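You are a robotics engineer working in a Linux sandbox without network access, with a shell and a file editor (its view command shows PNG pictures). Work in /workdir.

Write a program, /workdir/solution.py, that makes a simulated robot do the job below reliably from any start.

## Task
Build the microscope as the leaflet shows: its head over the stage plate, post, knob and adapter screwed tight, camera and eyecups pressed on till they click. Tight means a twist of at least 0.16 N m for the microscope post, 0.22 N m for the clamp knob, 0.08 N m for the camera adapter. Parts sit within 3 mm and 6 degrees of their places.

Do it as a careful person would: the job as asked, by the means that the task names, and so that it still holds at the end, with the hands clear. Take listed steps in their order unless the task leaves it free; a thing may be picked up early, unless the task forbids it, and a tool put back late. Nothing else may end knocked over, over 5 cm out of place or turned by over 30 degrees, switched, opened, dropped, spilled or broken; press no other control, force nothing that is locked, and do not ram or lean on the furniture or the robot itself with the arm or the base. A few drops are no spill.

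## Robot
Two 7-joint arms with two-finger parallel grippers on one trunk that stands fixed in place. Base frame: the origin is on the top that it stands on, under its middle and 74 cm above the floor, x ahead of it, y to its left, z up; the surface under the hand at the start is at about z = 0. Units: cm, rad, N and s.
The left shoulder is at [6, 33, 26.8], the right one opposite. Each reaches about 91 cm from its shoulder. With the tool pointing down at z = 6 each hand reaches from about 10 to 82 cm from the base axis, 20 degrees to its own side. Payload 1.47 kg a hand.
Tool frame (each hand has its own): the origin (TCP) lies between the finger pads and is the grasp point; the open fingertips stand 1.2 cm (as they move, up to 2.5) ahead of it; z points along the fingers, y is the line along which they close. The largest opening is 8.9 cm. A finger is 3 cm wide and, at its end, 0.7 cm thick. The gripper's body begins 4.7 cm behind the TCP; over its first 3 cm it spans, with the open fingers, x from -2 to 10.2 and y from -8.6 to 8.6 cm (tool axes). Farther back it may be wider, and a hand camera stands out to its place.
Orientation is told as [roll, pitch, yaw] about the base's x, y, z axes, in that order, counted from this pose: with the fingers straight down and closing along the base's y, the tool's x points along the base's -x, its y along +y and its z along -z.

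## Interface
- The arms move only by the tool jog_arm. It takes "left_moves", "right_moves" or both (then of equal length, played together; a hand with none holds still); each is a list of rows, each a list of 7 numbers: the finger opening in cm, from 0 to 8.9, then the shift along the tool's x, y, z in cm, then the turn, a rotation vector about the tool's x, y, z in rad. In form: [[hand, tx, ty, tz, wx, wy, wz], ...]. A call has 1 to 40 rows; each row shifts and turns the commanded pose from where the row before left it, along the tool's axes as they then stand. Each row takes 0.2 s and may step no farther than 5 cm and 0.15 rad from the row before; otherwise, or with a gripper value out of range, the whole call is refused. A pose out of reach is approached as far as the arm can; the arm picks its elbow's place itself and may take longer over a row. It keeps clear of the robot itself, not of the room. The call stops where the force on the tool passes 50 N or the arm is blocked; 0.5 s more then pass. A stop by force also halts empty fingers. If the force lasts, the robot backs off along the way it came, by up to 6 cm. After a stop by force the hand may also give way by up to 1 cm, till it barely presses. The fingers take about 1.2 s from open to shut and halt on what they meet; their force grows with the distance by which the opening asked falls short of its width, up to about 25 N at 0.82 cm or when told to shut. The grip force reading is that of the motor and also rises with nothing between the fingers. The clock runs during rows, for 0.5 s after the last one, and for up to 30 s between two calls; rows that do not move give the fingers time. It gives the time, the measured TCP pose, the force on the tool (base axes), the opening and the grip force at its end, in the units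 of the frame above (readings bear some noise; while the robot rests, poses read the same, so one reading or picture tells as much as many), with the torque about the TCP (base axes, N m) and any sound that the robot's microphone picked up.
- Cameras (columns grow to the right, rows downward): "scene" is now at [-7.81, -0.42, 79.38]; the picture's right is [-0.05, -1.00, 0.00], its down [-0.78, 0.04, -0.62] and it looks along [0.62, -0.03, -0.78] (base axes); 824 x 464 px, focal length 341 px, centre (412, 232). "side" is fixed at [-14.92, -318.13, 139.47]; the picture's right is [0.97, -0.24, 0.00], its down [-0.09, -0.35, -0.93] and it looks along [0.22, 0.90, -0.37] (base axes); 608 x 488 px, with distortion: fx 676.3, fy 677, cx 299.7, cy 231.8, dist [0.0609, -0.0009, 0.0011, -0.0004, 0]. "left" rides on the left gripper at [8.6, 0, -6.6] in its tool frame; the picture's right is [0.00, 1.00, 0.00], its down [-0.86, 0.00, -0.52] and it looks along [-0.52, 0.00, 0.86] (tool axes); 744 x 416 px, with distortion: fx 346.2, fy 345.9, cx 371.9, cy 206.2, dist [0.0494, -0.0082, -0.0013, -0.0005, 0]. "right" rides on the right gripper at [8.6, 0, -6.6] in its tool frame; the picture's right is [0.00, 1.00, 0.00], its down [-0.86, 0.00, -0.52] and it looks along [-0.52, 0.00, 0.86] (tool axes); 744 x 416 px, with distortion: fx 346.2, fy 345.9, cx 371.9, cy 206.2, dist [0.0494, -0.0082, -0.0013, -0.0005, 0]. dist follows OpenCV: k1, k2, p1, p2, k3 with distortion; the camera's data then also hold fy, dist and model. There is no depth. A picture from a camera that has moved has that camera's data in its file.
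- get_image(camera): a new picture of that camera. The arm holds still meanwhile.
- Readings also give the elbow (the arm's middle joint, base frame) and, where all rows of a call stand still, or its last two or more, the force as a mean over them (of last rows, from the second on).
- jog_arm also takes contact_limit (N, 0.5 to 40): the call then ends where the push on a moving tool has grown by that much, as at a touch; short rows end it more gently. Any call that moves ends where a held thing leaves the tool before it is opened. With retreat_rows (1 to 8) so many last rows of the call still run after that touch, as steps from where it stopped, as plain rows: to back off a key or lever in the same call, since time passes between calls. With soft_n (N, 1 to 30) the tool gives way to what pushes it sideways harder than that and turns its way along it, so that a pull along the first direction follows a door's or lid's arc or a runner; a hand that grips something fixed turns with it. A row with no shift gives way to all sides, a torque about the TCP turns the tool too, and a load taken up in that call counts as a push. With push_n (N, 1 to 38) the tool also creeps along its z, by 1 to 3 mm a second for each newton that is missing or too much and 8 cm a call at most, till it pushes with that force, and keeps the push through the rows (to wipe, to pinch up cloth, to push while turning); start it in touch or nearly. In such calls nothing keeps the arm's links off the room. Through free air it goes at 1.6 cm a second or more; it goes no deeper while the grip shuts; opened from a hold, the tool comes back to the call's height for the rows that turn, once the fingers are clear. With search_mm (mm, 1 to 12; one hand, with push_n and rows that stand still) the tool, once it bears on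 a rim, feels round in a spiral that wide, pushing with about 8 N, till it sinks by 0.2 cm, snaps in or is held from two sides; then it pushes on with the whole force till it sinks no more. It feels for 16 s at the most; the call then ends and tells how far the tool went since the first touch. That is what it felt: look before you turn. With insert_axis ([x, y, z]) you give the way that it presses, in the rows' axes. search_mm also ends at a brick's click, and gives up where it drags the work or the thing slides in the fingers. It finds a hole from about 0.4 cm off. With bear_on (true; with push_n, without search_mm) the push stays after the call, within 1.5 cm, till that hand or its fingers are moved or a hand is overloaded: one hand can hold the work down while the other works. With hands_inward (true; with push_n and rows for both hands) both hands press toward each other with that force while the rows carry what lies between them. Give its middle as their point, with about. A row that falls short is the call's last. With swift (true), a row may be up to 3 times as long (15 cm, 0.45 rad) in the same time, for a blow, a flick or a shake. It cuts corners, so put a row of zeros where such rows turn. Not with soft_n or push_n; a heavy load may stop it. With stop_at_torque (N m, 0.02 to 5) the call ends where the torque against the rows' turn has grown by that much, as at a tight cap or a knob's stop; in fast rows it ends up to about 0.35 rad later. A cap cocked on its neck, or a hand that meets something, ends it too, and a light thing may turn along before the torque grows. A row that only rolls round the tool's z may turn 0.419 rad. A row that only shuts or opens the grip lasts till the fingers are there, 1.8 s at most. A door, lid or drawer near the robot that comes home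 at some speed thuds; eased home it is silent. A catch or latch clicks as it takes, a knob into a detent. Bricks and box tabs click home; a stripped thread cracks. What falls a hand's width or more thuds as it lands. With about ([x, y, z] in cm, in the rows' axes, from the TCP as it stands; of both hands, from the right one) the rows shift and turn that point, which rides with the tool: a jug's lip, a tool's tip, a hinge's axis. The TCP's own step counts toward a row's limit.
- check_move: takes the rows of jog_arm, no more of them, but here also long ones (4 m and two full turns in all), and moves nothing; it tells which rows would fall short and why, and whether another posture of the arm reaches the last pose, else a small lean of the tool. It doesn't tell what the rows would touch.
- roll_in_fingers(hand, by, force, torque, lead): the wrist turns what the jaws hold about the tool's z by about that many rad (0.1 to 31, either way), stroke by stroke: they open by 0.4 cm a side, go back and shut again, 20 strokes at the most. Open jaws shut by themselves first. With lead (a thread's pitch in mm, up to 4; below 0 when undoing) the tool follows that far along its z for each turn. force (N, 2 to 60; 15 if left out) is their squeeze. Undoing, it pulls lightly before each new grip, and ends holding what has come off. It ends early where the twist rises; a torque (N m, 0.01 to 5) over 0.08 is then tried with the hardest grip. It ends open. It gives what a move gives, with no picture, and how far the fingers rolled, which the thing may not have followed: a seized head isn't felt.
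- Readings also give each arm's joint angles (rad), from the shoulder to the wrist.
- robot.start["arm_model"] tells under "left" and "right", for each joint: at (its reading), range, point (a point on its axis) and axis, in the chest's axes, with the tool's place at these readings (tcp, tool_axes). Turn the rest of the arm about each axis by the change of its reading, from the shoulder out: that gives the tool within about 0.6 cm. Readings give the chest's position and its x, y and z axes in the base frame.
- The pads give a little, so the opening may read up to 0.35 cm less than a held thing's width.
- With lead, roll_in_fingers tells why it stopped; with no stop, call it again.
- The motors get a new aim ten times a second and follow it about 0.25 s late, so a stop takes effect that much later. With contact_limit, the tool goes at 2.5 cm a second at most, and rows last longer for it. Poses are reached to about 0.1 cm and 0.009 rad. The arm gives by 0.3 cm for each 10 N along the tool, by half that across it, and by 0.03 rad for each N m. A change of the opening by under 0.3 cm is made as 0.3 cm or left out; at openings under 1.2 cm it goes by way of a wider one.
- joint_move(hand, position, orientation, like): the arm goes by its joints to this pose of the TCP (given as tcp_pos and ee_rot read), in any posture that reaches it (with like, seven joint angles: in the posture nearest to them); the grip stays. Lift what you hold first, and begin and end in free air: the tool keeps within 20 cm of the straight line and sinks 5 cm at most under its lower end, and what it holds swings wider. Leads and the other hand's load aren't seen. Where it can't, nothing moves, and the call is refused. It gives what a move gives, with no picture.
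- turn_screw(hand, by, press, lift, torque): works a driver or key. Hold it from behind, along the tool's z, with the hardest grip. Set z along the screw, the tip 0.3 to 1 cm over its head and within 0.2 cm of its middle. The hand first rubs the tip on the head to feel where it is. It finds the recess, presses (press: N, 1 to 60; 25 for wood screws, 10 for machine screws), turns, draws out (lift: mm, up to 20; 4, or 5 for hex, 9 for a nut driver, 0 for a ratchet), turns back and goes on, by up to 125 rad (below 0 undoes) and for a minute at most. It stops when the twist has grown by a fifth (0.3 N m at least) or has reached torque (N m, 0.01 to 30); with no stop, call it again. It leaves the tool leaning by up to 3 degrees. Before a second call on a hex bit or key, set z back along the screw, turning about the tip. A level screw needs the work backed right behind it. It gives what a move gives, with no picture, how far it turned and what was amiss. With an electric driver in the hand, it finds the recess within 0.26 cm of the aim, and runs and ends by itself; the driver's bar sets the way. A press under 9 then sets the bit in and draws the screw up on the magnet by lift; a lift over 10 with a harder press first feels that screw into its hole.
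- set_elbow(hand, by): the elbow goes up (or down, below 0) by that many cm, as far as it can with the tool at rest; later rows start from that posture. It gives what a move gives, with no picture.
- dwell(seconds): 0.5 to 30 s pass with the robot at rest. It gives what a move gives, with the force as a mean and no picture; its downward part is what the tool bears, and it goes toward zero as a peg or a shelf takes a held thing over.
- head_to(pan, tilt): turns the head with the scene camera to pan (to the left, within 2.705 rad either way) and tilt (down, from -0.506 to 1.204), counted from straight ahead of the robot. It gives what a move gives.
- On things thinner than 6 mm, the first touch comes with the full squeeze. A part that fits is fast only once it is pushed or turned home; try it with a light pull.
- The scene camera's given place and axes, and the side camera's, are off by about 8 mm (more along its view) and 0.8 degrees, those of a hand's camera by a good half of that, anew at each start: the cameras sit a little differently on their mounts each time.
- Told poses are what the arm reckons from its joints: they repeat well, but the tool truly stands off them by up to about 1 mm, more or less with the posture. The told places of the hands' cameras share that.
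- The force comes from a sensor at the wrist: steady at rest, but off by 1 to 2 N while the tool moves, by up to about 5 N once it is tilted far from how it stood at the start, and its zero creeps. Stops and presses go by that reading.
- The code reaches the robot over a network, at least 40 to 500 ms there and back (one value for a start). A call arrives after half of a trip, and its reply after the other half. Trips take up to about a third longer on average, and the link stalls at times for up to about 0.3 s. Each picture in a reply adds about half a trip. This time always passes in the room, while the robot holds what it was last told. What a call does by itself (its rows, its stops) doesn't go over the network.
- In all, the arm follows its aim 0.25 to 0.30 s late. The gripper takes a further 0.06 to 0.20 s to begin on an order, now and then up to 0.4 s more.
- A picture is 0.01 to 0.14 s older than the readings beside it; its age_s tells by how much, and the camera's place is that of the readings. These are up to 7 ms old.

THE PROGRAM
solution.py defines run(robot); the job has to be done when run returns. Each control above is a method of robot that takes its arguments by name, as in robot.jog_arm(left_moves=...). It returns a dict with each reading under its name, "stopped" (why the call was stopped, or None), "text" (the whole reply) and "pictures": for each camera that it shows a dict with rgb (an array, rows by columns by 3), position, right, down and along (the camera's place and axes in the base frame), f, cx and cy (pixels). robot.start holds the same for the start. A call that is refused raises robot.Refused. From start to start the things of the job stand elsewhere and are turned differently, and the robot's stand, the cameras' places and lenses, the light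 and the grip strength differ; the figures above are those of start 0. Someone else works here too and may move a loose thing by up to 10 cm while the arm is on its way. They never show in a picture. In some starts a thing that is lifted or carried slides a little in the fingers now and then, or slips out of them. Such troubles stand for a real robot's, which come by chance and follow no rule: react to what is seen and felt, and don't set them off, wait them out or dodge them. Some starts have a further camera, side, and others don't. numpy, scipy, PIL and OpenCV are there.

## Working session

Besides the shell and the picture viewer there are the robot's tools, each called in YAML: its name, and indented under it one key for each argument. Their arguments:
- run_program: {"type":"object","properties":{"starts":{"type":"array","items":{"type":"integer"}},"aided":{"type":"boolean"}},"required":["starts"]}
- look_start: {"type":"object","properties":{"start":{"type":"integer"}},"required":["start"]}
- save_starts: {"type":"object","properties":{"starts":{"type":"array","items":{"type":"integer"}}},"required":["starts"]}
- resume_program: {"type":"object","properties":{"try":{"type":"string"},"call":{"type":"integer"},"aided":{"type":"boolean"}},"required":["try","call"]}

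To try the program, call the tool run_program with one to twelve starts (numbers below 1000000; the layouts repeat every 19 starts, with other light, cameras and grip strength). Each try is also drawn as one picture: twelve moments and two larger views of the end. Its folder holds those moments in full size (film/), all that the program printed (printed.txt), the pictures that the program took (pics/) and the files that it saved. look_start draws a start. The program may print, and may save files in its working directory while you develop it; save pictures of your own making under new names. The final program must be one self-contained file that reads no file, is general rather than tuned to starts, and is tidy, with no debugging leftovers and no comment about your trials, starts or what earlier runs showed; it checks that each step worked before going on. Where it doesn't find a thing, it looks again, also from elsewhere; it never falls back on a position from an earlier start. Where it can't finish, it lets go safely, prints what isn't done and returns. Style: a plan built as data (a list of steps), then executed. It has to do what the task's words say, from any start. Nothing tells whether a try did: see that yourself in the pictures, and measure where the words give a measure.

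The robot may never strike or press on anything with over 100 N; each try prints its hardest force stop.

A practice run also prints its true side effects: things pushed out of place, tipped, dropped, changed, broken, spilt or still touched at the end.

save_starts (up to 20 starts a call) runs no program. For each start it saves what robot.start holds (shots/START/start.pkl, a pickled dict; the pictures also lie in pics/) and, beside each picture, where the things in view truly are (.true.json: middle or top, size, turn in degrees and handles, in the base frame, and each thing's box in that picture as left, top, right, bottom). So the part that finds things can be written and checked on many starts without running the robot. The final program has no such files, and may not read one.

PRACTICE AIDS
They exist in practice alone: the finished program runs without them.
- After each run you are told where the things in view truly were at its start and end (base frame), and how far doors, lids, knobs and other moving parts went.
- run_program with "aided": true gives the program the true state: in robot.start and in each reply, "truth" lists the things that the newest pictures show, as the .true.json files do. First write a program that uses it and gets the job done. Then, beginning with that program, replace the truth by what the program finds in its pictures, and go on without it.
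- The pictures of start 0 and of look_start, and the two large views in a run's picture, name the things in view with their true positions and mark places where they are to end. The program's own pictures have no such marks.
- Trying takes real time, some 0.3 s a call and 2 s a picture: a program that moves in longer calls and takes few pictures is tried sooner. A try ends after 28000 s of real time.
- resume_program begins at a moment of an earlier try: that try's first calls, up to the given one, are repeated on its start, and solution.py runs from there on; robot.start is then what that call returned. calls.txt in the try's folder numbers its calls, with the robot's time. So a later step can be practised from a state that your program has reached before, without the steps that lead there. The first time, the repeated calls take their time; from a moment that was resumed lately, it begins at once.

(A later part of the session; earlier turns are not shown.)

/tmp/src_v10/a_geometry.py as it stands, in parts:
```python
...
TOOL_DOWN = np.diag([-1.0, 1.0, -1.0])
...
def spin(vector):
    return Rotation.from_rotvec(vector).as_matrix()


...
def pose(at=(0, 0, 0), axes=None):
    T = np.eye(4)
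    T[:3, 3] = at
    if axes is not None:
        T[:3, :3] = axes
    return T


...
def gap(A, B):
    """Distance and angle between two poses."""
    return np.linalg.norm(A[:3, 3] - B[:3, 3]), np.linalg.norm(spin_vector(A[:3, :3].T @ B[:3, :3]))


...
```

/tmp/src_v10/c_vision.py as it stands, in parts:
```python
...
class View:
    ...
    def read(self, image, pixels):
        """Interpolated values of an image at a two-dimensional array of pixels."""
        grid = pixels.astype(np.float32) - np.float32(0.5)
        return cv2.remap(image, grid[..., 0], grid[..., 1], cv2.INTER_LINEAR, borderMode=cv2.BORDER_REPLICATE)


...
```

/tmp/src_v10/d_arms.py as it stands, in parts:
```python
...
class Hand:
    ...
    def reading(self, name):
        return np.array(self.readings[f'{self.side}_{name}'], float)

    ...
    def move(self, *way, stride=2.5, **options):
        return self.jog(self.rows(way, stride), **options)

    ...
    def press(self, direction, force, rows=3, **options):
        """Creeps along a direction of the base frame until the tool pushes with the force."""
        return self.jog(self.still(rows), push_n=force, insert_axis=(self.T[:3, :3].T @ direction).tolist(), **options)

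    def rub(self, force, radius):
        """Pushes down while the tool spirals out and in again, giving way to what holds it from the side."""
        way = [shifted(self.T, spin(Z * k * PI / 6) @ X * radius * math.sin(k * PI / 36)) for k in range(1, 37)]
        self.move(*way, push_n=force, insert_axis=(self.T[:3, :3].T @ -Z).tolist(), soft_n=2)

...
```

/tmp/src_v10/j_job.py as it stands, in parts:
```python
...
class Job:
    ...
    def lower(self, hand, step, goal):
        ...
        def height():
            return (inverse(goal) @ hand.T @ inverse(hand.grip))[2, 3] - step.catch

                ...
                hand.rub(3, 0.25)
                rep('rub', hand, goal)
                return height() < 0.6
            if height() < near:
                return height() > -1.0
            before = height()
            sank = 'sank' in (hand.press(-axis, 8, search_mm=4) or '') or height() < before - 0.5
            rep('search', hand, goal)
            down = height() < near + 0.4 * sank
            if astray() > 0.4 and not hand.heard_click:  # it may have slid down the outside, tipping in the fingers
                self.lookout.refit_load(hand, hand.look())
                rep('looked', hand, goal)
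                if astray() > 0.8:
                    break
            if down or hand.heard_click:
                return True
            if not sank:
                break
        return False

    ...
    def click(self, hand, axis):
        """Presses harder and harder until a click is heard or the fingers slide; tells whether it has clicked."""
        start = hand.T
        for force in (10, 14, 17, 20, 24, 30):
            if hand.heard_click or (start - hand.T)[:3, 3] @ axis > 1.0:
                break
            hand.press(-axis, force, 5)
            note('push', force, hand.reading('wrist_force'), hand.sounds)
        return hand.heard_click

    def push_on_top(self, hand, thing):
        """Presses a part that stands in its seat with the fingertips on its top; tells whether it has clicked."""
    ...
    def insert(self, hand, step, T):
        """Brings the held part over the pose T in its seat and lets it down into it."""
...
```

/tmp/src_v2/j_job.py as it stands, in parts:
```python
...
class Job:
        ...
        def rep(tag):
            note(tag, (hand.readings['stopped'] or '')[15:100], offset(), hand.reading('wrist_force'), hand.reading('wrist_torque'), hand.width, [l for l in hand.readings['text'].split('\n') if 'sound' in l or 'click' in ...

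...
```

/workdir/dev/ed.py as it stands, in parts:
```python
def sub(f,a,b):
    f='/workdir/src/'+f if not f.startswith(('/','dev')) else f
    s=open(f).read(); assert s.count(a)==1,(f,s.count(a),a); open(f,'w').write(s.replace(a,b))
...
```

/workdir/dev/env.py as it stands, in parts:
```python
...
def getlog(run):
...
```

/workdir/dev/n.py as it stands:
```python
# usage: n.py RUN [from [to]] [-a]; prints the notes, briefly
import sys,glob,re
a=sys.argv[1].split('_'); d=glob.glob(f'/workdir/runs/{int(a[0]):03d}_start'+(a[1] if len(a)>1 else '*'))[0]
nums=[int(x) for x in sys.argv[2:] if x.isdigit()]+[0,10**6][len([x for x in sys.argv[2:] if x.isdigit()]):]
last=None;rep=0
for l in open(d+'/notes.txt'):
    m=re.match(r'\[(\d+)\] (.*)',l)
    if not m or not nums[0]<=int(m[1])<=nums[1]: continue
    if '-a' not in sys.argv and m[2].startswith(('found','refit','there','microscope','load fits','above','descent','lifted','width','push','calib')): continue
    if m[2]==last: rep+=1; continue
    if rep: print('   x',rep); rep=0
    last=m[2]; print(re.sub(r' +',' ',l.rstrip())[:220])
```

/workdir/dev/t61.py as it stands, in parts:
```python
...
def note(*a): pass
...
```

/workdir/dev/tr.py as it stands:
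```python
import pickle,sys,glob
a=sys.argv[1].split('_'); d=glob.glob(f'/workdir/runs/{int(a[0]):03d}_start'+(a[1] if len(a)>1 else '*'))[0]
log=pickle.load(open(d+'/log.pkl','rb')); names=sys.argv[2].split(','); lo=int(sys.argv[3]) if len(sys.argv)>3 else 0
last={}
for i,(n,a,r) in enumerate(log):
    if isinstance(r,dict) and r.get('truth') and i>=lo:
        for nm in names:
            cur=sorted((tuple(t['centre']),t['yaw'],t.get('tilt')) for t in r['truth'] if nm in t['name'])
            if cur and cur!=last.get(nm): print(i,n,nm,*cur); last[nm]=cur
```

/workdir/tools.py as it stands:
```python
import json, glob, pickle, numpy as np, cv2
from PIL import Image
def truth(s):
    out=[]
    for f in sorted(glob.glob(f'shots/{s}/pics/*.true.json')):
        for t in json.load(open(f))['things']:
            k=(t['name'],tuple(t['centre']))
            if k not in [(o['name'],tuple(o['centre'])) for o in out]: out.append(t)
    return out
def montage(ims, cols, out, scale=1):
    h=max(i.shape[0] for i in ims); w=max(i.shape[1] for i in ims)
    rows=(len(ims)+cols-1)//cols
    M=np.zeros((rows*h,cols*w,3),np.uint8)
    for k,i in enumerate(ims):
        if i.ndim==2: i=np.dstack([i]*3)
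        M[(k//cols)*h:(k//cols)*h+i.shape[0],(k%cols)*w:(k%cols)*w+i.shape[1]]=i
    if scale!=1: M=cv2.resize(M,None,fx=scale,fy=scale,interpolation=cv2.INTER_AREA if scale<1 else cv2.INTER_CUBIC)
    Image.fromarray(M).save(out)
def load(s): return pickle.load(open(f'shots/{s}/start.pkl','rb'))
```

```bash
cd /workdir && python3 - <<'E'
import sys; sys.path.insert(0,'/workdir/dev')
from env import *
def Tof(r,s): return pose(r[s+'_tcp_pos'], Rotation.from_euler('xyz', r[s+'_ee_rot']).as_matrix() @ TOOL_DOWN)
for run in ('44_135','44_138'):
    log=getlog(run); print(run); lastpush=None
    for i in range(2,len(log)):
        n,arg,r=log[i]
        if n=='jog_arm':
            s='left' if 'left_moves' in arg else 'right'
            rows=np.array(arg[s+'_moves'])
            if 'push_n' in arg: lastpush=(i,arg['push_n'],'search' if 'search_mm' in arg else 'rub' if 'soft_n' in arg else '',(r['stopped'] or '')[-40:]); continue
            if np.abs(rows[:,1:]).sum()>0 and lastpush and not r['stopped']:
                prev=next(l[2] for l in reversed(log[:i]) if isinstance(l[2],dict) and s+'_tcp_pos' in l[2])
                T=Tof(prev,s)
                for row in rows: T=T@pose(row[1:4],spin(row[4:]))
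                print(i,lastpush,[l[0][:4] for l in log[lastpush[0]+1:i]],Tof(r,s)[:3,3]-T[:3,3],round(gap(Tof(r,s),T)[1],3)); lastpush=None
        elif n=='joint_move': lastpush=None
E
```

```text
44_135
73 (71, 3, 'rub', '') ['jog_'] [-0.09 -0.04  0.03] 0.001
106 (104, 1.5, '', '') ['jog_'] [-0.05 -0.1   0.08] 0.002
133 (131, 3, '', '') ['jog_'] [-0.07 -0.07 -0.08] 0.002
162 (160, 3, '', '') ['jog_'] [-0.03  0.02  0.01] 0.0
196 (194, 1.5, '', '') ['jog_'] [-0.03  0.09  0.02] 0.0
227 (225, 8, 'search', 'e commanded pose is now the measured one') ['jog_'] [-0.06 -0.01 -0.08] 0.0
260 (258, 1.5, '', '') ['jog_'] [-0.06  0.03  0.03] 0.002
287 (283, 3, '', '') ['roll', 'roll', 'jog_'] [-0.   -0.05  0.07] 0.001
319 (317, 3, '', '') ['jog_'] [-0.01  0.02  0.09] 0.0
357 (355, 3, '', '') ['jog_'] [ 0.02  0.05 -0.13] 0.002
392 (387, 3, '', '') ['roll', 'roll', 'roll', 'jog_'] [-0.05  0.06  0.  ] 0.0
457 (455, 3, '', '') ['jog_'] [-0.    0.03  0.03] 0.0
489 (486, 3, '', '') ['roll', 'jog_'] [-0.04  0.02 -0.03] 0.003
521 (519, 17, '', '') ['jog_'] [ 0.01  0.09 -1.03] 0.001
558 (556, 3, '', '') ['jog_'] [0.06 0.09 0.09] 0.0
594 (592, 8, 'search', '') ['jog_'] [-0.25  0.3  -0.43] 0.029
648 (646, 20, '', '') ['jog_'] [-0.66 -0.42 -1.22] 0.027
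687 (685, 17, '', '') ['jog_'] [-0.57 -0.2  -0.81] 0.027
44_138
101 (99, 3, 'rub', '') ['jog_'] [-0.04 -0.02 -0.08] 0.0
131 (129, 1.5, '', '') ['jog_'] [-0.06  0.03  0.04] 0.003
158 (156, 1.5, '', '') ['jog_'] [-0.03 -0.    0.02] 0.006
184 (182, 3, '', '') ['jog_'] [ 0.02 -0.02  0.09] 0.002
224 (222, 1.5, '', '') ['jog_'] [-0.03 -0.05  0.04] 0.002
297 (295, 8, 'search', 'e commanded pose is now the measured one') ['jog_'] [-0.05 -0.03 -0.02] 0.001
327 (325, 1.5, '', '') ['jog_'] [-0.   -0.02 -0.12] 0.0
355 (351, 3, '', '') ['roll', 'roll', 'jog_'] [-0.1  -0.01  0.05] 0.003
391 (389, 3, '', '') ['jog_'] [-0.05 -0.04  0.04] 0.002
427 (425, 3, '', '') ['jog_'] [-0.04  0.04 -0.22] 0.0
460 (455, 3, '', '') ['roll', 'roll', 'roll', 'jog_'] [-0.02  0.01  0.03] 0.0
490 (488, 3, '', '') ['jog_'] [ 0.08  0.03 -0.2 ] 0.001
522 (519, 3, '', '') ['roll', 'jog_'] [-0.03  0.04  0.  ] 0.002
560 (558, 20, '', '') ['jog_'] [ 0.02 -0.04 -1.66] 0.016
592 (590, 3, '', '') ['jog_'] [-0.16 -0.06 -0.23] 0.003
640 (638, 3, '', '') ['jog_'] [ 0.02 -0.06  0.02] 0.0
683 (681, 17, '', '') ['jog_'] [-0.65 -0.45 -1.14] 0.026
724 (722, 17, '', '') ['jog_'] [-0.54  0.4  -0.89] 0.022
```

```bash
cd /workdir && python3 - <<'E'
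exec(open('/workdir/dev/ed.py').read())
sub('d_arms.py','''    def rub(self, force, radius):''','''    def ease(self, direction):
        """Takes a push back; until then the arm's aim lies deeper than the tool, which would bend its next move."""
        self.press(direction, 2, 7)

    def rub(self, force, radius):''')
sub('j_job.py','''            down = height() < near + 0.4 * sank
''','''            down = height() < near + 0.4 * sank
            hand.ease(-axis)
            rep('eased', hand, goal)
''')
sub('j_job.py','''            note('push', force, hand.reading('wrist_force'), hand.sounds)
        return hand.heard_click''','''            note('push', force, hand.reading('wrist_force'), hand.sounds)
        hand.ease(-axis)
        note('eased', hand.reading('wrist_force'), (start - hand.T)[:3, 3])
        return hand.heard_click''')
E
cat dev/resume.py; cat build.py
```

```text
# usage: python3 dev/resume.py RUN CHECKPOINT [main file]; builds a solution.py that goes on from that checkpoint
from env import *
import base64,subprocess,zlib
run,name=sys.argv[1:3]; d=rundir(run)
state=pickle.load(open(d+'/check.pkl','rb'))[name]
start=pickle.load(open(d+'/log.pkl','rb'))[0][2]
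if os.path.exists(d+'/origin.pkl'): start,offset=pickle.load(open(d+'/origin.pkl','rb'))
else: offset=0
log=pickle.load(open(d+'/log.pkl','rb'))
refused=sum(isinstance(r,str) for n,a,r in log[:state['call']+1])
call=state['call']+offset
blob=base64.b64encode(zlib.compress(pickle.dumps((state,{k:v for k,v in start.items() if k!='pictures'},call)))).decode()
body=open('dev/'+sys.argv[3]+'.py').read() if len(sys.argv)>3 else '''def go(job,name):
    for step in PLAN:
        if PLAN.index(step)>=[s.name for s in PLAN].index(name.replace(' hover','')):
            checkpoint(job,step.name); (job.install if isinstance(step,Step) else job.straighten)(step)
    job.finish()
'''
open('dev/main_resume.py','w').write(f'''import base64,zlib,pickle
{body}
def run(robot):
    state,start,call=pickle.loads(zlib.decompress(base64.b64decode({blob!r})))
    pickle.dump((start,call),open('origin.pkl','wb'))
    go(restore(robot,state,start),{name!r})
''')
subprocess.run(['python3','build.py','main_resume','rec'])
print(os.path.basename(d),'call',call,'refused before',refused,'t',state['readings']['t'])
import sys,glob,re
parts=[open(f).read().strip('\n') for f in sorted(glob.glob('/workdir/src/*.py'))]
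if sys.argv[1:]:
    parts+=[open('/workdir/dev/'+a+'.py').read().strip('\n') for a in sys.argv[1:]]
text='\n\n\n'.join(parts)+'\n'
if not sys.argv[1:]:
    text=re.sub(r'^ +(note|rep|checkpoint)\(.*\)\n','',text,flags=re.M)
open('/workdir/solution.py','w').write(text)
compile(text,'solution.py','exec')
```

```bash
cd /workdir && python3 dev/resume.py 44_135 'camera'
```

```text
044_start135 call 494 refused before 0 t 1119.9
```

resume_program:
  try: "044_start135"
  call: 494
  aided: true

```text
start 135: the program ran to its end; ended at 1463 s after 221 calls; force stops 0; side effects: none; picture: runs/045_start135/film.png
truly, at the start (base frame, cm): stage plate middle [63.6, 40.8, 0.4], turned -37.0 degrees; spot lamp middle [68.2, -22.1, 0.8], turned 145.0 degrees; spot lamp middle [66.4, -12.6, 1.4], turned 153.0 degrees; spacer sleeve middle [61.5, -13.5, 6.2], turned 90.0 degrees; focus arm middle [45.9, -13.5, 3.7], turned 90.0 degrees; microscope head middle [44.0, -25.3, 6.6], turned -17.0 degrees; eyepiece middle [41.5, 21.5, 3.2], turned 90.0 degrees; eyepiece middle [48.0, 21.5, 3.2], turned 90.0 degrees; microscope post middle [51.3, 15.1, 2.4], turned 90.0 degrees; clamp knob middle [42.2, 37.4, 1.0], turned -158.0 degrees; eyecup middle [54.7, 21.5, 1.5], turned 90.0 degrees; eyecup middle [62.5, 21.0, 1.5], turned 121.0 degrees; camera adapter middle [59.6, 28.2, 2.6], turned 66.0 degrees; microscope camera middle [43.3, 27.9, 2.6], turned -70.0 degrees; microscope base middle [51.5, 2.0, 2.2], turned 90.0 degrees; work tray middle [51.5, 2.0, 1.1], turned 90.0 degrees
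truly, at the end (base frame, cm): stage plate middle [52.0, 2.0, 2.7], turned 8.0 degrees; spot lamp middle [52.1, 6.9, 6.1], turned -90.0 degrees; spot lamp middle [52.0, -3.0, 6.1], turned 90.0 degrees; spacer sleeve middle [43.7, 2.0, 7.8], turned 102.0 degrees; focus arm middle [48.5, 2.0, 16.3], turned 90.0 degrees; microscope head middle [54.2, 2.0, 17.0], turned 90.0 degrees; eyepiece middle [59.3, -1.1, 22.3], turned -158.0 degrees; eyepiece middle [59.3, 5.1, 22.3], turned 145.0 degrees; microscope post middle [43.6, 2.0, 11.4], turned 92.0 degrees; clamp knob middle [43.6, 2.0, 20.2], turned -158.0 degrees; eyecup middle [61.2, -1.1, 24.2], turned 70.0 degrees; eyecup middle [61.2, 5.1, 24.2], turned 118.0 degrees; camera adapter middle [52.0, 1.9, 21.8], turned 111.0 degrees; microscope camera middle [52.0, 1.9, 24.8], turned -40.0 degrees
cpu 54
```

```bash
cd /workdir && cat > dev/t63.py <<'E'
"""how far the first move after a push ends from where it should"""
from env import *
def Tof(r,s): return pose(r[s+'_tcp_pos'], Rotation.from_euler('xyz', r[s+'_ee_rot']).as_matrix() @ TOOL_DOWN)
for run in sys.argv[1:]:
    log=getlog(run); print(run); lastpush=None
    for i in range(2,len(log)):
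        n,arg,r=log[i]
        if n=='jog_arm':
            s='left' if 'left_moves' in arg else 'right'
            rows=np.array(arg[s+'_moves'])
            if 'push_n' in arg: lastpush=(i,arg['push_n'],'search' if 'search_mm' in arg else 'rub' if 'soft_n' in arg else ''); continue
            if np.abs(rows[:,1:]).sum()>0 and lastpush and not r['stopped']:
                prev=next(l[2] for l in reversed(log[:i]) if isinstance(l[2],dict) and s+'_tcp_pos' in l[2])
                T=Tof(prev,s)
                for row in rows: T=T@pose(row[1:4],spin(row[4:]))
                d=Tof(r,s)[:3,3]-T[:3,3]
                if np.linalg.norm(d)>0.2 or lastpush[1]==2: print(i,lastpush,d,round(gap(Tof(r,s),T)[1],3))
                lastpush=None
        elif n=='joint_move': lastpush=None
E
python3 dev/t63.py 45_135; grep -E "eased|push|search|offset|TROUBLE" runs/045_start135/notes.txt | cut -c1-200; python3 dev/tr.py 45_135 eyepiece 120 | cut -c1-120
```

```text
45_135
43 (41, 2, '') [ 0.01 -0.05 -0.01] 0.0
174 (172, 2, '') [0.01 0.05 0.01] 0.0
213 (211, 2, '') [0.07 0.02 0.04] 0.001
[38] push 10 [-1.   1.2  9.6] 
[39] push 14 [-1.6  2.1 12.9] 
[40] push 17 [-2.5  1.6 15. ] snap
[41] eased [ 0.5 -0.1  0.7] [-0.08  0.05  0.35]
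[122] offset head straight -0.31
[139] offset head straight -0.06
[169] push 10 [6.8 0.7 5.5] 
[170] push 14 [11.3  0.8  7.5] 
[171] push 17 [14.1  1.4  8.5] snap
[172] eased [1.8 2.3 0.8] [ 0.12 -0.08  0.13]
[208] push 10 [ 8.7 -1.   5.4] 
[209] push 14 [12.2 -1.9  7.6] 
[210] push 17 [14.1 -1.5  9.1] snap
[211] eased [1.8 1.3 0.2] [0.1  0.   0.12]
[218] offset head straight at the end -0.02
120 joint_move eyepiece ((59.3, -1.4, 22.3), -158.0, 45) ((59.5, 4.8, 22.3), 140.0, 45)
131 jog_arm eyepiece ((59.4, -1.2, 22.3), -157.0, 45) ((59.4, 5.1, 22.4), 142.0, 45)
132 jog_arm eyepiece ((59.4, -1.2, 22.3), -157.0, 45) ((59.4, 5.0, 22.3), 143.0, 45)
167 jog_arm eyepiece ((59.4, -1.2, 22.3), -157.0, 45) ((59.4, 5.0, 22.3), 144.0, 45)
169 jog_arm eyepiece ((59.3, 5.1, 22.4), 145.0, 45) ((59.4, -1.1, 22.3), -156.0, 45)
170 jog_arm eyepiece ((59.2, 5.2, 22.4), 146.0, 45) ((59.4, -0.9, 22.3), -156.0, 45)
171 jog_arm eyepiece ((59.2, 5.2, 22.4), 146.0, 45) ((59.4, -0.9, 22.4), -155.0, 45)
172 jog_arm eyepiece ((59.3, 5.1, 22.4), 145.0, 46) ((59.4, -1.1, 22.3), -157.0, 45)
173 jog_arm eyepiece ((59.3, 5.1, 22.3), 145.0, 45) ((59.4, -1.1, 22.3), -157.0, 45)
208 jog_arm eyepiece ((59.3, -1.1, 22.4), -157.0, 45) ((59.3, 5.1, 22.3), 145.0, 45)
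209 jog_arm eyepiece ((59.3, -1.1, 22.4), -157.0, 45) ((59.3, 5.1, 22.4), 145.0, 45)
210 jog_arm eyepiece ((59.3, -1.0, 22.4), -157.0, 45) ((59.3, 5.1, 22.4), 145.0, 45)
211 jog_arm eyepiece ((59.3, -1.1, 22.4), -157.0, 46) ((59.3, 5.0, 22.3), 145.0, 45)
212 jog_arm eyepiece ((59.3, -1.1, 22.3), -158.0, 45) ((59.3, 5.1, 22.3), 145.0, 45)
```

```bash
cd /workdir && cp -r src /tmp/src_v11; python3 dev/n.py 44_139 195 235 | cut -c1-200; python3 dev/tr.py 44_139 post 0 | head -8; echo; python3 dev/n.py 44_141 195 232 | cut -c1-200;  python3 dev/tr.py 44_141 post 0 | head -8; echo; python3 dev/n.py 44_138 105 300 | grep -v "sight \[\|load lamp" | cut -c1-170; python3 dev/tr.py 44_138 lamp 100 | head -50 | cut -c1-110
```

```text
[199] load post [0.01 0. 0.01] [-0. 0. -0.] sight 0.09 0.48
[202] put down [ 0.12 0.06 -0.09] [-0.7 0.3 1.5]
[204] leg post 0.02 right 0 0.00 [43.63 1.92 2.3 ] True
[211] seek post [[ 0. -1. 0.03] / [73.57 -0.2 1.4 ]] 0.12
[211] leg post 0.02 right 0 0.00 [43.63 1.92 2.3 ] True
[217] TROUBLE the fingers missed the post None ['', '']
[217] leg post 1.03 right 0 0.00 [43.63 1.92 2.3 ] True
[222] leg post 1.02 right 0 0.00 [43.63 1.92 2.3 ] True
[231] load post [-0.02 0.01 -0.02] [-0. -0. 0.] sight -0.10 0.31
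[234] load post [-0.01 -0.01 -0.01] [-0. 0. 0.] sight 0.02 0.44
[235] == post hover t 458.40
0 start post ((51.2, 15.2, 2.4), 90.0, 90)
72 jog_arm post ((51.3, 15.2, 2.4), 90.0, 90)
191 jog_arm post ((51.2, 15.1, 2.4), 90.0, 90)
192 jog_arm post ((51.2, 15.1, 7.4), 90.0, 90)
194 joint_move post ((51.3, 15.0, 15.3), 90.0, 90)
195 joint_move post ((56.2, 6.8, 17.4), 26.0, 80)
196 joint_move post ((59.7, -1.7, 19.9), -59.0, 47)
197 joint_move post ((62.0, -10.2, 22.8), -126.0, 0)

[201] seated right lamp [ 0.01 -0.06 0.1 ] [-0.52 2.68 -0.63] 0.57
[201] == post t 390.20
[201] leg post 5.56 left 8 1.00 [52.82 20.56 0.71] False
[206] leg post 4.79 left 6 0.00 [52.82 20.56 0.71] False
[215] TROUBLE the fingers missed the post None ['', '']
[215] leg post 5.33 left 8 1.00 [52.82 20.56 0.71] False
[222] leg post 5.16 left 5 0.00 [61.7 31.17 0.01] False
[232] load post [-0.06 -0.02 -0.08] [ 0. -0.01 -0. ] sight -0.01 0.56
0 start post ((51.3, 5.1, 2.4), 90.0, 90)
231 jog_arm post ((51.3, 5.1, 7.3), 90.0, 90)
233 joint_move post ((51.3, 5.1, 15.4), 90.0, 90)
234 joint_move post ((56.2, 13.3, 15.0), 159.0, 87)
235 joint_move post ((59.5, 22.1, 14.4), -70.0, 51)
236 joint_move post ((61.7, 31.1, 14.2), -7.0, 0)
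238 jog_arm post ((61.7, 31.1, 9.6), -7.0, 0)
239 jog_arm post ((61.7, 31.0, 9.1), -7.0, 0)

[105] seated stage plate [-0. 0.08 0.08] [ 1.32 -0.07 0. ] 0.60
[105] == left lamp t 234.80
[105] leg lamp 11.11 right 36 2.00 [ 52.81 -53.84 0.61] False
[114] leg lamp 11.25 right 42 2.00 [ 52.81 -53.84 0.61] False
[129] put down [ 0.03 -0. 0.11] [-0.7 0.5 2. ]
[131] leg lamp 5.42 right 3 0.45 [52.12 -1.62 2.39] True
[136] leg lamp 5.21 right 3 0.45 [52.12 -1.62 2.39] True
[146] TROUBLE the right hand finds no way with the lamp None ['', '']
[156] put down [ 0.02 0.08 -0.28] [-0.7 0.1 2.1]
[158] leg lamp 5.41 right 3 0.45 [52.12 -1.62 2.39] True
[163] leg lamp 5.20 right 3 0.45 [52.12 -1.62 2.39] True
[178] == left lamp hover t 382.60
[182] press [0. 0.01 0.04] [-0.6 0. 3.2] 1.19
[188] seated left lamp [-0.03 0.06 0.06] [ 0.52 0.93 -0.13] 0.67
[188] == right lamp t 396.90
[188] leg lamp 11.89 right 70 4.00 [47.56 23.24 1.31] False
[192] leg lamp 11.59 right 70 4.00 [47.56 23.24 1.31] False
[201] TROUBLE the fingers missed the lamp None ['', '']
[201] leg lamp 11.33 right 73 4.00 [46.59 19.45 1.31] False
[206] leg lamp 11.67 right 71 4.00 [47.56 23.24 1.31] False
[222] put down [0.09 0.1 0.09] [-0.4 0.1 1.1]
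[224] leg lamp 3.71 left 7 0.00 [ 51.96 -14.45 2.37] True
   x 1
[243] STOP joint_move stopped (left hand): the held thing left the tool; the commanded pose is now the measured one
[243] TROUBLE the lamp has slipped stopped (left hand): the held thing left the tool; the commanded pose is now the measured one ['', '']
[254] seek lamp [[ 0.15 -0.98 0.11] / [44.48 27.76 0.78]] 0.62
[254] leg lamp 5.23 left 7 0.00 [ 51.96 -14.45 2.37] True
[259] leg lamp 5.03 left 5 0.23 [ 51.96 -14.45 2.37] True
[268] TROUBLE the fingers missed the lamp None ['', '']
[268] leg lamp 6.45 left 7 0.00 [ 51.96 -14.45 2.37] True
[274] leg lamp 5.62 left 7 0.00 [ 51.96 -14.45 2.37] True
[290] == right lamp hover t 581.60
[294] press [-0.18 -0.19 1.49] [-0.8 1.4 3.8] 1.19
[295] search it sank and bears again, or is held from two sides; the commanded pose is now the measured one [-0.06 0.27 0.09] [-0.4 -0.2 0.4] 1.19
100 jog_arm lamp ((51.5, 31.1, 1.0), -125.0, 0) ((62.9, -23.4, 1.5), 15.0, 88) ((67.0, -29.9, 1.2), 106.0, 96)
122 jog_arm lamp ((51.5, 31.1, 1.0), -125.0, 0) ((62.9, -23.4, 1.5), 15.0, 88) ((67.0, -29.9, 6.1), 106.0, 96)
124 joint_move lamp ((51.5, 31.1, 1.0), -125.0, 0) ((62.9, -23.4, 1.5), 15.0, 88) ((67.0, -29.9, 14.1), 106.0,
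125 joint_move lamp ((51.5, 31.1, 1.0), -125.0, 0) ((53.6, -49.9, 5.4), 148.0, 91) ((62.9, -23.4, 1.5), 15.0, 
126 get_image lamp ((51.5, 31.1, 1.0), -125.0, 0) ((53.7, -49.8, 5.4), 148.0, 91) ((62.9, -23.4, 1.5), 15.0, 8
127 jog_arm lamp ((51.5, 31.1, 1.0), -125.0, 0) ((53.8, -49.8, 1.3), 148.0, 89) ((62.9, -23.4, 1.5), 15.0, 88)
128 jog_arm lamp ((51.5, 31.1, 1.0), -125.0, 0) ((53.8, -49.8, 0.8), 148.0, 88) ((62.9, -23.4, 1.5), 15.0, 88)
145 jog_arm lamp ((51.5, 31.1, 1.0), -125.0, 0) ((53.8, -49.8, 5.9), 148.0, 88) ((62.9, -23.4, 1.5), 15.0, 88)
148 joint_move lamp ((51.5, 31.1, 1.0), -125.0, 0) ((55.2, -28.5, 20.4), 150.0, 58) ((62.9, -23.4, 1.5), 15.0,
149 joint_move lamp ((45.2, -9.1, 37.6), 159.0, 27) ((51.5, 31.1, 1.0), -125.0, 0) ((62.9, -23.4, 1.5), 15.0, 
150 joint_move lamp ((40.8, 8.1, 29.4), -114.0, 16) ((51.5, 31.1, 1.0), -125.0, 0) ((62.9, -23.4, 1.5), 15.0, 
151 joint_move lamp ((38.1, 22.3, 19.0), -26.0, 63) ((51.5, 31.1, 1.0), -125.0, 0) ((62.9, -23.4, 1.5), 15.0, 
152 joint_move lamp ((35.6, 32.6, 6.1), 28.0, 88) ((51.5, 31.1, 1.0), -125.0, 0) ((62.9, -23.4, 1.5), 15.0, 88
154 jog_arm lamp ((35.8, 32.6, 1.7), 28.0, 88) ((51.5, 31.1, 1.0), -125.0, 0) ((62.9, -23.4, 1.5), 15.0, 88)
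155 jog_arm lamp ((35.8, 32.7, 0.8), 28.0, 88) ((51.5, 31.1, 1.0), -125.0, 0) ((62.9, -23.4, 1.5), 15.0, 88)
171 jog_arm lamp ((35.8, 32.8, 0.8), 27.0, 87) ((51.5, 31.1, 1.0), -125.0, 0) ((62.9, -23.4, 1.5), 15.0, 88)
172 jog_arm lamp ((35.8, 32.7, 5.7), 27.0, 87) ((51.5, 31.1, 1.0), -125.0, 0) ((62.9, -23.4, 1.5), 15.0, 88)
174 joint_move lamp ((43.2, 20.5, 12.7), -10.0, 62) ((51.5, 31.1, 1.0), -125.0, 0) ((62.9, -23.4, 1.5), 15.0, 
175 joint_move lamp ((51.5, 31.1, 1.0), -125.0, 0) ((52.1, -2.9, 19.4), -91.0, 1) ((62.9, -23.4, 1.5), 15.0, 8
176 joint_move lamp ((51.5, 31.1, 1.0), -125.0, 0) ((52.0, -2.9, 11.4), -91.0, 0) ((62.9, -23.4, 1.5), 15.0, 8
177 get_image lamp ((51.5, 31.1, 1.0), -125.0, 0) ((52.1, -2.9, 11.4), -91.0, 0) ((62.9, -23.4, 1.5), 15.0, 88
178 jog_arm lamp ((51.5, 31.1, 1.0), -125.0, 0) ((52.1, -2.8, 9.0), -91.0, 0) ((62.9, -23.4, 1.5), 15.0, 88)
180 jog_arm lamp ((51.5, 31.1, 1.0), -125.0, 0) ((52.1, -3.0, 7.9), -90.0, 0) ((62.9, -23.4, 1.5), 15.0, 88)
181 jog_arm lamp ((51.5, 31.1, 1.0), -125.0, 0) ((52.1, -2.9, 6.1), -90.0, 0) ((62.9, -23.4, 1.5), 15.0, 88)
199 jog_arm lamp ((51.5, 31.1, 1.0), -125.0, 0) ((52.1, -2.9, 6.1), -90.0, 0) ((62.7, -23.4, 1.8), 11.0, 96)
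200 jog_arm lamp ((51.5, 31.1, 1.0), -125.0, 0) ((52.1, -3.0, 6.1), -90.0, 0) ((62.9, -23.2, 1.5), 12.0, 88)
201 jog_arm lamp ((51.5, 31.1, 1.0), -125.0, 0) ((52.1, -3.0, 6.1), -90.0, 1) ((62.9, -23.2, 1.5), 12.0, 88)
213 jog_arm lamp ((51.5, 31.1, 1.0), -125.0, 0) ((52.1, -3.0, 6.1), -90.0, 1) ((62.8, -23.2, 1.5), 12.0, 88)
214 jog_arm lamp ((51.5, 31.1, 1.0), -125.0, 0) ((52.1, -3.0, 6.1), -90.0, 1) ((62.8, -23.2, 6.5), 12.0, 88)
216 joint_move lamp ((51.5, 31.1, 1.0), -125.0, 0) ((52.1, -3.0, 6.1), -90.0, 1) ((62.8, -23.1, 32.5), 12.0, 8
217 joint_move lamp ((51.5, 31.1, 1.0), -125.0, 0) ((52.1, -3.0, 6.1), -90.0, 1) ((62.5, 0.1, 19.8), 20.0, 86)
218 joint_move lamp ((50.2, 20.6, 6.3), 28.0, 86) ((51.5, 31.1, 1.0), -125.0, 0) ((52.1, -3.0, 6.1), -90.0, 1)
219 get_image lamp ((50.3, 20.5, 6.4), 28.0, 86) ((51.5, 31.1, 1.0), -125.0, 0) ((52.1, -3.0, 6.1), -90.0, 1)
220 jog_arm lamp ((50.5, 20.5, 2.0), 28.0, 88) ((51.5, 31.1, 1.0), -125.0, 0) ((52.1, -3.0, 6.1), -90.0, 1)
221 jog_arm lamp ((50.4, 20.7, 1.5), 28.0, 88) ((51.5, 31.1, 1.0), -125.0, 0) ((52.1, -3.0, 6.1), -90.0, 1)
223 jog_arm lamp ((50.5, 20.7, 1.5), 28.0, 88) ((51.5, 31.1, 1.0), -125.0, 0) ((52.1, -3.0, 6.1), -90.0, 1)
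240 jog_arm lamp ((50.6, 20.7, 1.5), 27.0, 88) ((51.5, 31.1, 1.0), -125.0, 0) ((52.1, -3.0, 6.1), -90.0, 1)
241 jog_arm lamp ((50.5, 20.7, 6.5), 27.0, 88) ((51.5, 31.1, 1.0), -125.0, 0) ((52.1, -3.0, 6.1), -90.0, 1)
243 joint_move lamp ((46.3, 24.1, 1.2), 10.0, 84) ((51.5, 31.1, 1.0), -125.0, 0) ((52.1, -3.0, 6.1), -90.0, 2)
268 jog_arm lamp ((46.3, 24.1, 1.2), 11.0, 84) ((51.5, 31.1, 1.0), -125.0, 0) ((52.1, -3.0, 6.1), -90.0, 2)
281 jog_arm lamp ((46.4, 24.1, 1.2), 9.0, 84) ((51.5, 31.1, 1.0), -125.0, 0) ((52.1, -3.0, 6.1), -90.0, 2)
282 jog_arm lamp ((46.4, 24.1, 6.2), 9.0, 84) ((51.5, 31.1, 1.0), -125.0, 0) ((52.1, -3.0, 6.1), -90.0, 2)
284 joint_move lamp ((46.4, 24.0, 14.2), 9.0, 84) ((51.5, 31.1, 1.0), -125.0, 0) ((52.1, -3.0, 6.1), -90.0, 2)
285 joint_move lamp ((50.1, 12.8, 14.5), -74.0, 75) ((51.5, 31.1, 1.0), -125.0, 0) ((52.1, -3.0, 6.1), -90.0, 
286 joint_move lamp ((51.5, 31.1, 1.0), -125.0, 0) ((52.1, -3.0, 6.1), -90.0, 2) ((52.4, 1.9, 16.7), 180.0, 46
287 joint_move lamp ((51.5, 31.1, 1.0), -125.0, 0) ((51.9, -13.2, 19.5), 90.0, 1) ((52.1, -3.0, 6.1), -90.0, 2
288 joint_move lamp ((51.5, 31.1, 1.0), -125.0, 0) ((52.0, -13.1, 11.5), 90.0, 1) ((52.1, -3.0, 6.1), -90.0, 2
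290 jog_arm lamp ((51.5, 31.1, 1.0), -125.0, 0) ((52.0, -13.2, 9.0), 90.0, 3) ((52.1, -3.0, 6.1), -90.0, 2)
292 jog_arm lamp ((51.5, 31.1, 1.0), -125.0, 0) ((52.1, -3.0, 6.1), -90.0, 2) ((52.5, -13.1, 7.9), 90.0, 1)
293 jog_arm lamp ((51.5, 31.1, 1.0), -125.0, 0) ((52.1, -3.0, 6.1), -90.0, 2) ((52.6, -13.1, 7.5), 91.0, 1)
```

```bash
cd /workdir && cat dev/n.py | head -20; awk -F'[][]' '$2>=202 && $2<=231' runs/044_start139/notes.txt | cut -c1-220; python3 dev/tr.py 44_139 post 197 | head -8; echo; awk -F'[][]' '$2>=206 && $2<=231' runs/044_start141/notes.txt | cut -c1-200; echo;  awk -F'[][]' '($2>=140 && $2<=147)||($2>=194 && $2<=201)||($2>=259 && $2<=268)' runs/044_start138/notes.txt | cut -c1-200
```

```text
# usage: n.py RUN [from [to]] [-a]; prints the notes, briefly
import sys,glob,re
a=sys.argv[1].split('_'); d=glob.glob(f'/workdir/runs/{int(a[0]):03d}_start'+(a[1] if len(a)>1 else '*'))[0]
nums=[int(x) for x in sys.argv[2:] if x.isdigit()]+[0,10**6][len([x for x in sys.argv[2:] if x.isdigit()]):]
last=None;rep=0
for l in open(d+'/notes.txt'):
    m=re.match(r'\[(\d+)\] (.*)',l)
    if not m or not nums[0]<=int(m[1])<=nums[1]: continue
    if '-a' not in sys.argv and m[2].startswith(('found','refit','there','microscope','load fits','above','descent','lifted','width','push','calib')): continue
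    if m[2]==last: rep+=1; continue
    if rep: print('   x',rep); rep=0
    last=m[2]; print(re.sub(r' +',' ',l.rstrip())[:220])
[202] put down [ 0.12  0.06 -0.09] [-0.7  0.3  1.5]
[204] leg post 0.02 right 0 0.00 [43.63  1.92  2.3 ] True
[211] refit post [ 0.24  0.54 -0.08] up [ 0.02 -0.02  1.  ] 0.31
[211] seek post [[ 0.   -1.    0.03] /  [73.57 -0.2   1.4 ]] 0.12
[211] leg post 0.02 right 0 0.00 [43.63  1.92  2.3 ] True
[213] there post [ 0.01  0.03 -0.01] 0.24
[213] refit post [-0.01  0.36 -0.26] up [-0.07 -0.02  1.  ] 0.26
[215] descent  [-0.01 -0.03  0.07] [0.1 0.6 0.5]
[216] there post [ 0.   -0.11  0.05] 0.15
[217] TROUBLE the fingers missed the post None ['', '']
[217] leg post 1.03 right 0 0.00 [43.63  1.92  2.3 ] True
[222] refit post [-0.01 -1.39 -0.18] up [0.02 0.01 1.  ] 0.33
[222] leg post 1.02 right 0 0.00 [43.63  1.92  2.3 ] True
[225] there post [0.06 0.19 0.06] 0.20
[225] refit post [0.03 0.57 0.29] up [-0.01 -0.    1.  ] 0.35
[227] descent  [0.09 0.01 0.08] [0.2 0.6 0.4]
[228] there post [-0.05  0.01  0.02] 0.27
[229] width 2.47 2.49 [0.2 0.8 0.2] 27.7
[230] lifted None 2.47 [ 0.1  0.7 -1.9]
[231] load fits 0.31 [0.31 0.31 0.28 0.28 0.28]
[231] load fits 0.31 [0.31 0.3  0.28 0.28 0.28]
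[231] load post [-0.02  0.01 -0.02] [-0. -0.  0.] sight -0.10 0.31
197 joint_move post ((62.0, -10.2, 22.8), -126.0, 0)
198 joint_move post ((62.0, -10.1, 14.8), -126.0, 0)
200 jog_arm post ((62.1, -10.1, 10.4), -126.0, 0)
201 jog_arm post ((62.2, -10.0, 9.8), -126.0, 0)
203 jog_arm post ((62.2, -9.9, 9.8), -126.0, 0)
230 jog_arm post ((62.2, -9.9, 14.7), -126.0, 0)
232 joint_move post ((44.5, -8.4, 32.0), -62.0, 2)
233 joint_move post ((43.7, 2.0, 16.6), -52.0, 0)

[206] refit post [ 0.14  0.15 -0.01] up [-1.    0.   -0.01] 0.44
[206] leg post 4.79 left 6 0.00 [52.82 20.56  0.71] False
[212] there post [0.08 0.12 0.05] 0.44
[212] refit post [ 0.14  0.15 -0.03] up [ 0.97  0.26 -0.02] 0.42
[214] descent stopped in row 8 (le [ 0.06 -0.05 -0.54] [0.4 0.5 0.2]
[215] TROUBLE the fingers missed the post None ['', '']
[215] leg post 5.33 left 8 1.00 [52.82 20.56  0.71] False
[222] refit post [-0.01 -0.07 -0.1 ] up [ 0.97  0.26 -0.  ] 0.49
[222] leg post 5.16 left 5 0.00 [61.7  31.17  0.01] False
[226] there post [0.05 0.05 0.14] 0.49
[226] refit post [0.03 0.02 0.08] up [0.97 0.26 0.  ] 0.46
[228] descent  [-0.13 -0.12 -0.15] [-2.9 -1.1  2.9]
[229] there post [ 0.01  0.01 -0.02] 0.39
[230] width 2.48 2.49 [-0.2 -0.7  1.9] 27.7
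[231] lifted None 2.48 [ 0.2 -0.5 -3. ]

[140] there lamp [-0.01  0.04  0.  ] 0.61
[140] refit lamp [ 0.    0.02 -0.01] up [0.02 1.   0.03] 0.64
[142] descent  [ 0.02  0.02 -0.06] [-0.2  0.3  0.9]
[144] width 1.19 1.17 [-0.2  0.   0.9] 22.4
[145] lifted None 1.19 [-0.2  0.1  0.4]
[146] load fits 0.35 [0.34 0.33 0.32 0.27 0.2 ]
[146] load lamp [ 0. -0.  0.] [-0.  0.  0.] sight -0.02 0.35
[146] TROUBLE the right hand finds no way with the lamp None ['', '']
[195] there lamp [ 0.04  0.   -0.  ] 0.44
[195] refit lamp [-0.01 -0.08  0.07] up [-0.01  1.    0.04] 0.50
[197] descent  [-0.02 -0.01 -0.01] [-0.2  0.4 -0.1]
[198] there lamp [0.02 0.02 0.02] 0.33
[199] width 2.21 3.35 [-0.1 -0.2  5.6] 22.8
[201] TROUBLE the fingers missed the lamp None ['', '']
[201] leg lamp 11.33 right 73 4.00 [46.59 19.45  1.31] False
[259] refit lamp [-0.11 -0.15 -0.12] up [0.12 0.98 0.13] 0.60
[259] leg lamp 5.03 left 5 0.23 [ 51.96 -14.45   2.37] True
[265] refit lamp [ 0.12 -0.01  0.11] up [0.16 0.98 0.11] 0.54
[267] descent stopped in row 8 (le [-0.    0.08 -0.71] [-0.2 -0.3  0.5]
[268] TROUBLE the fingers missed the lamp None ['', '']
[268] leg lamp 6.45 left 7 0.00 [ 51.96 -14.45   2.37] True
```

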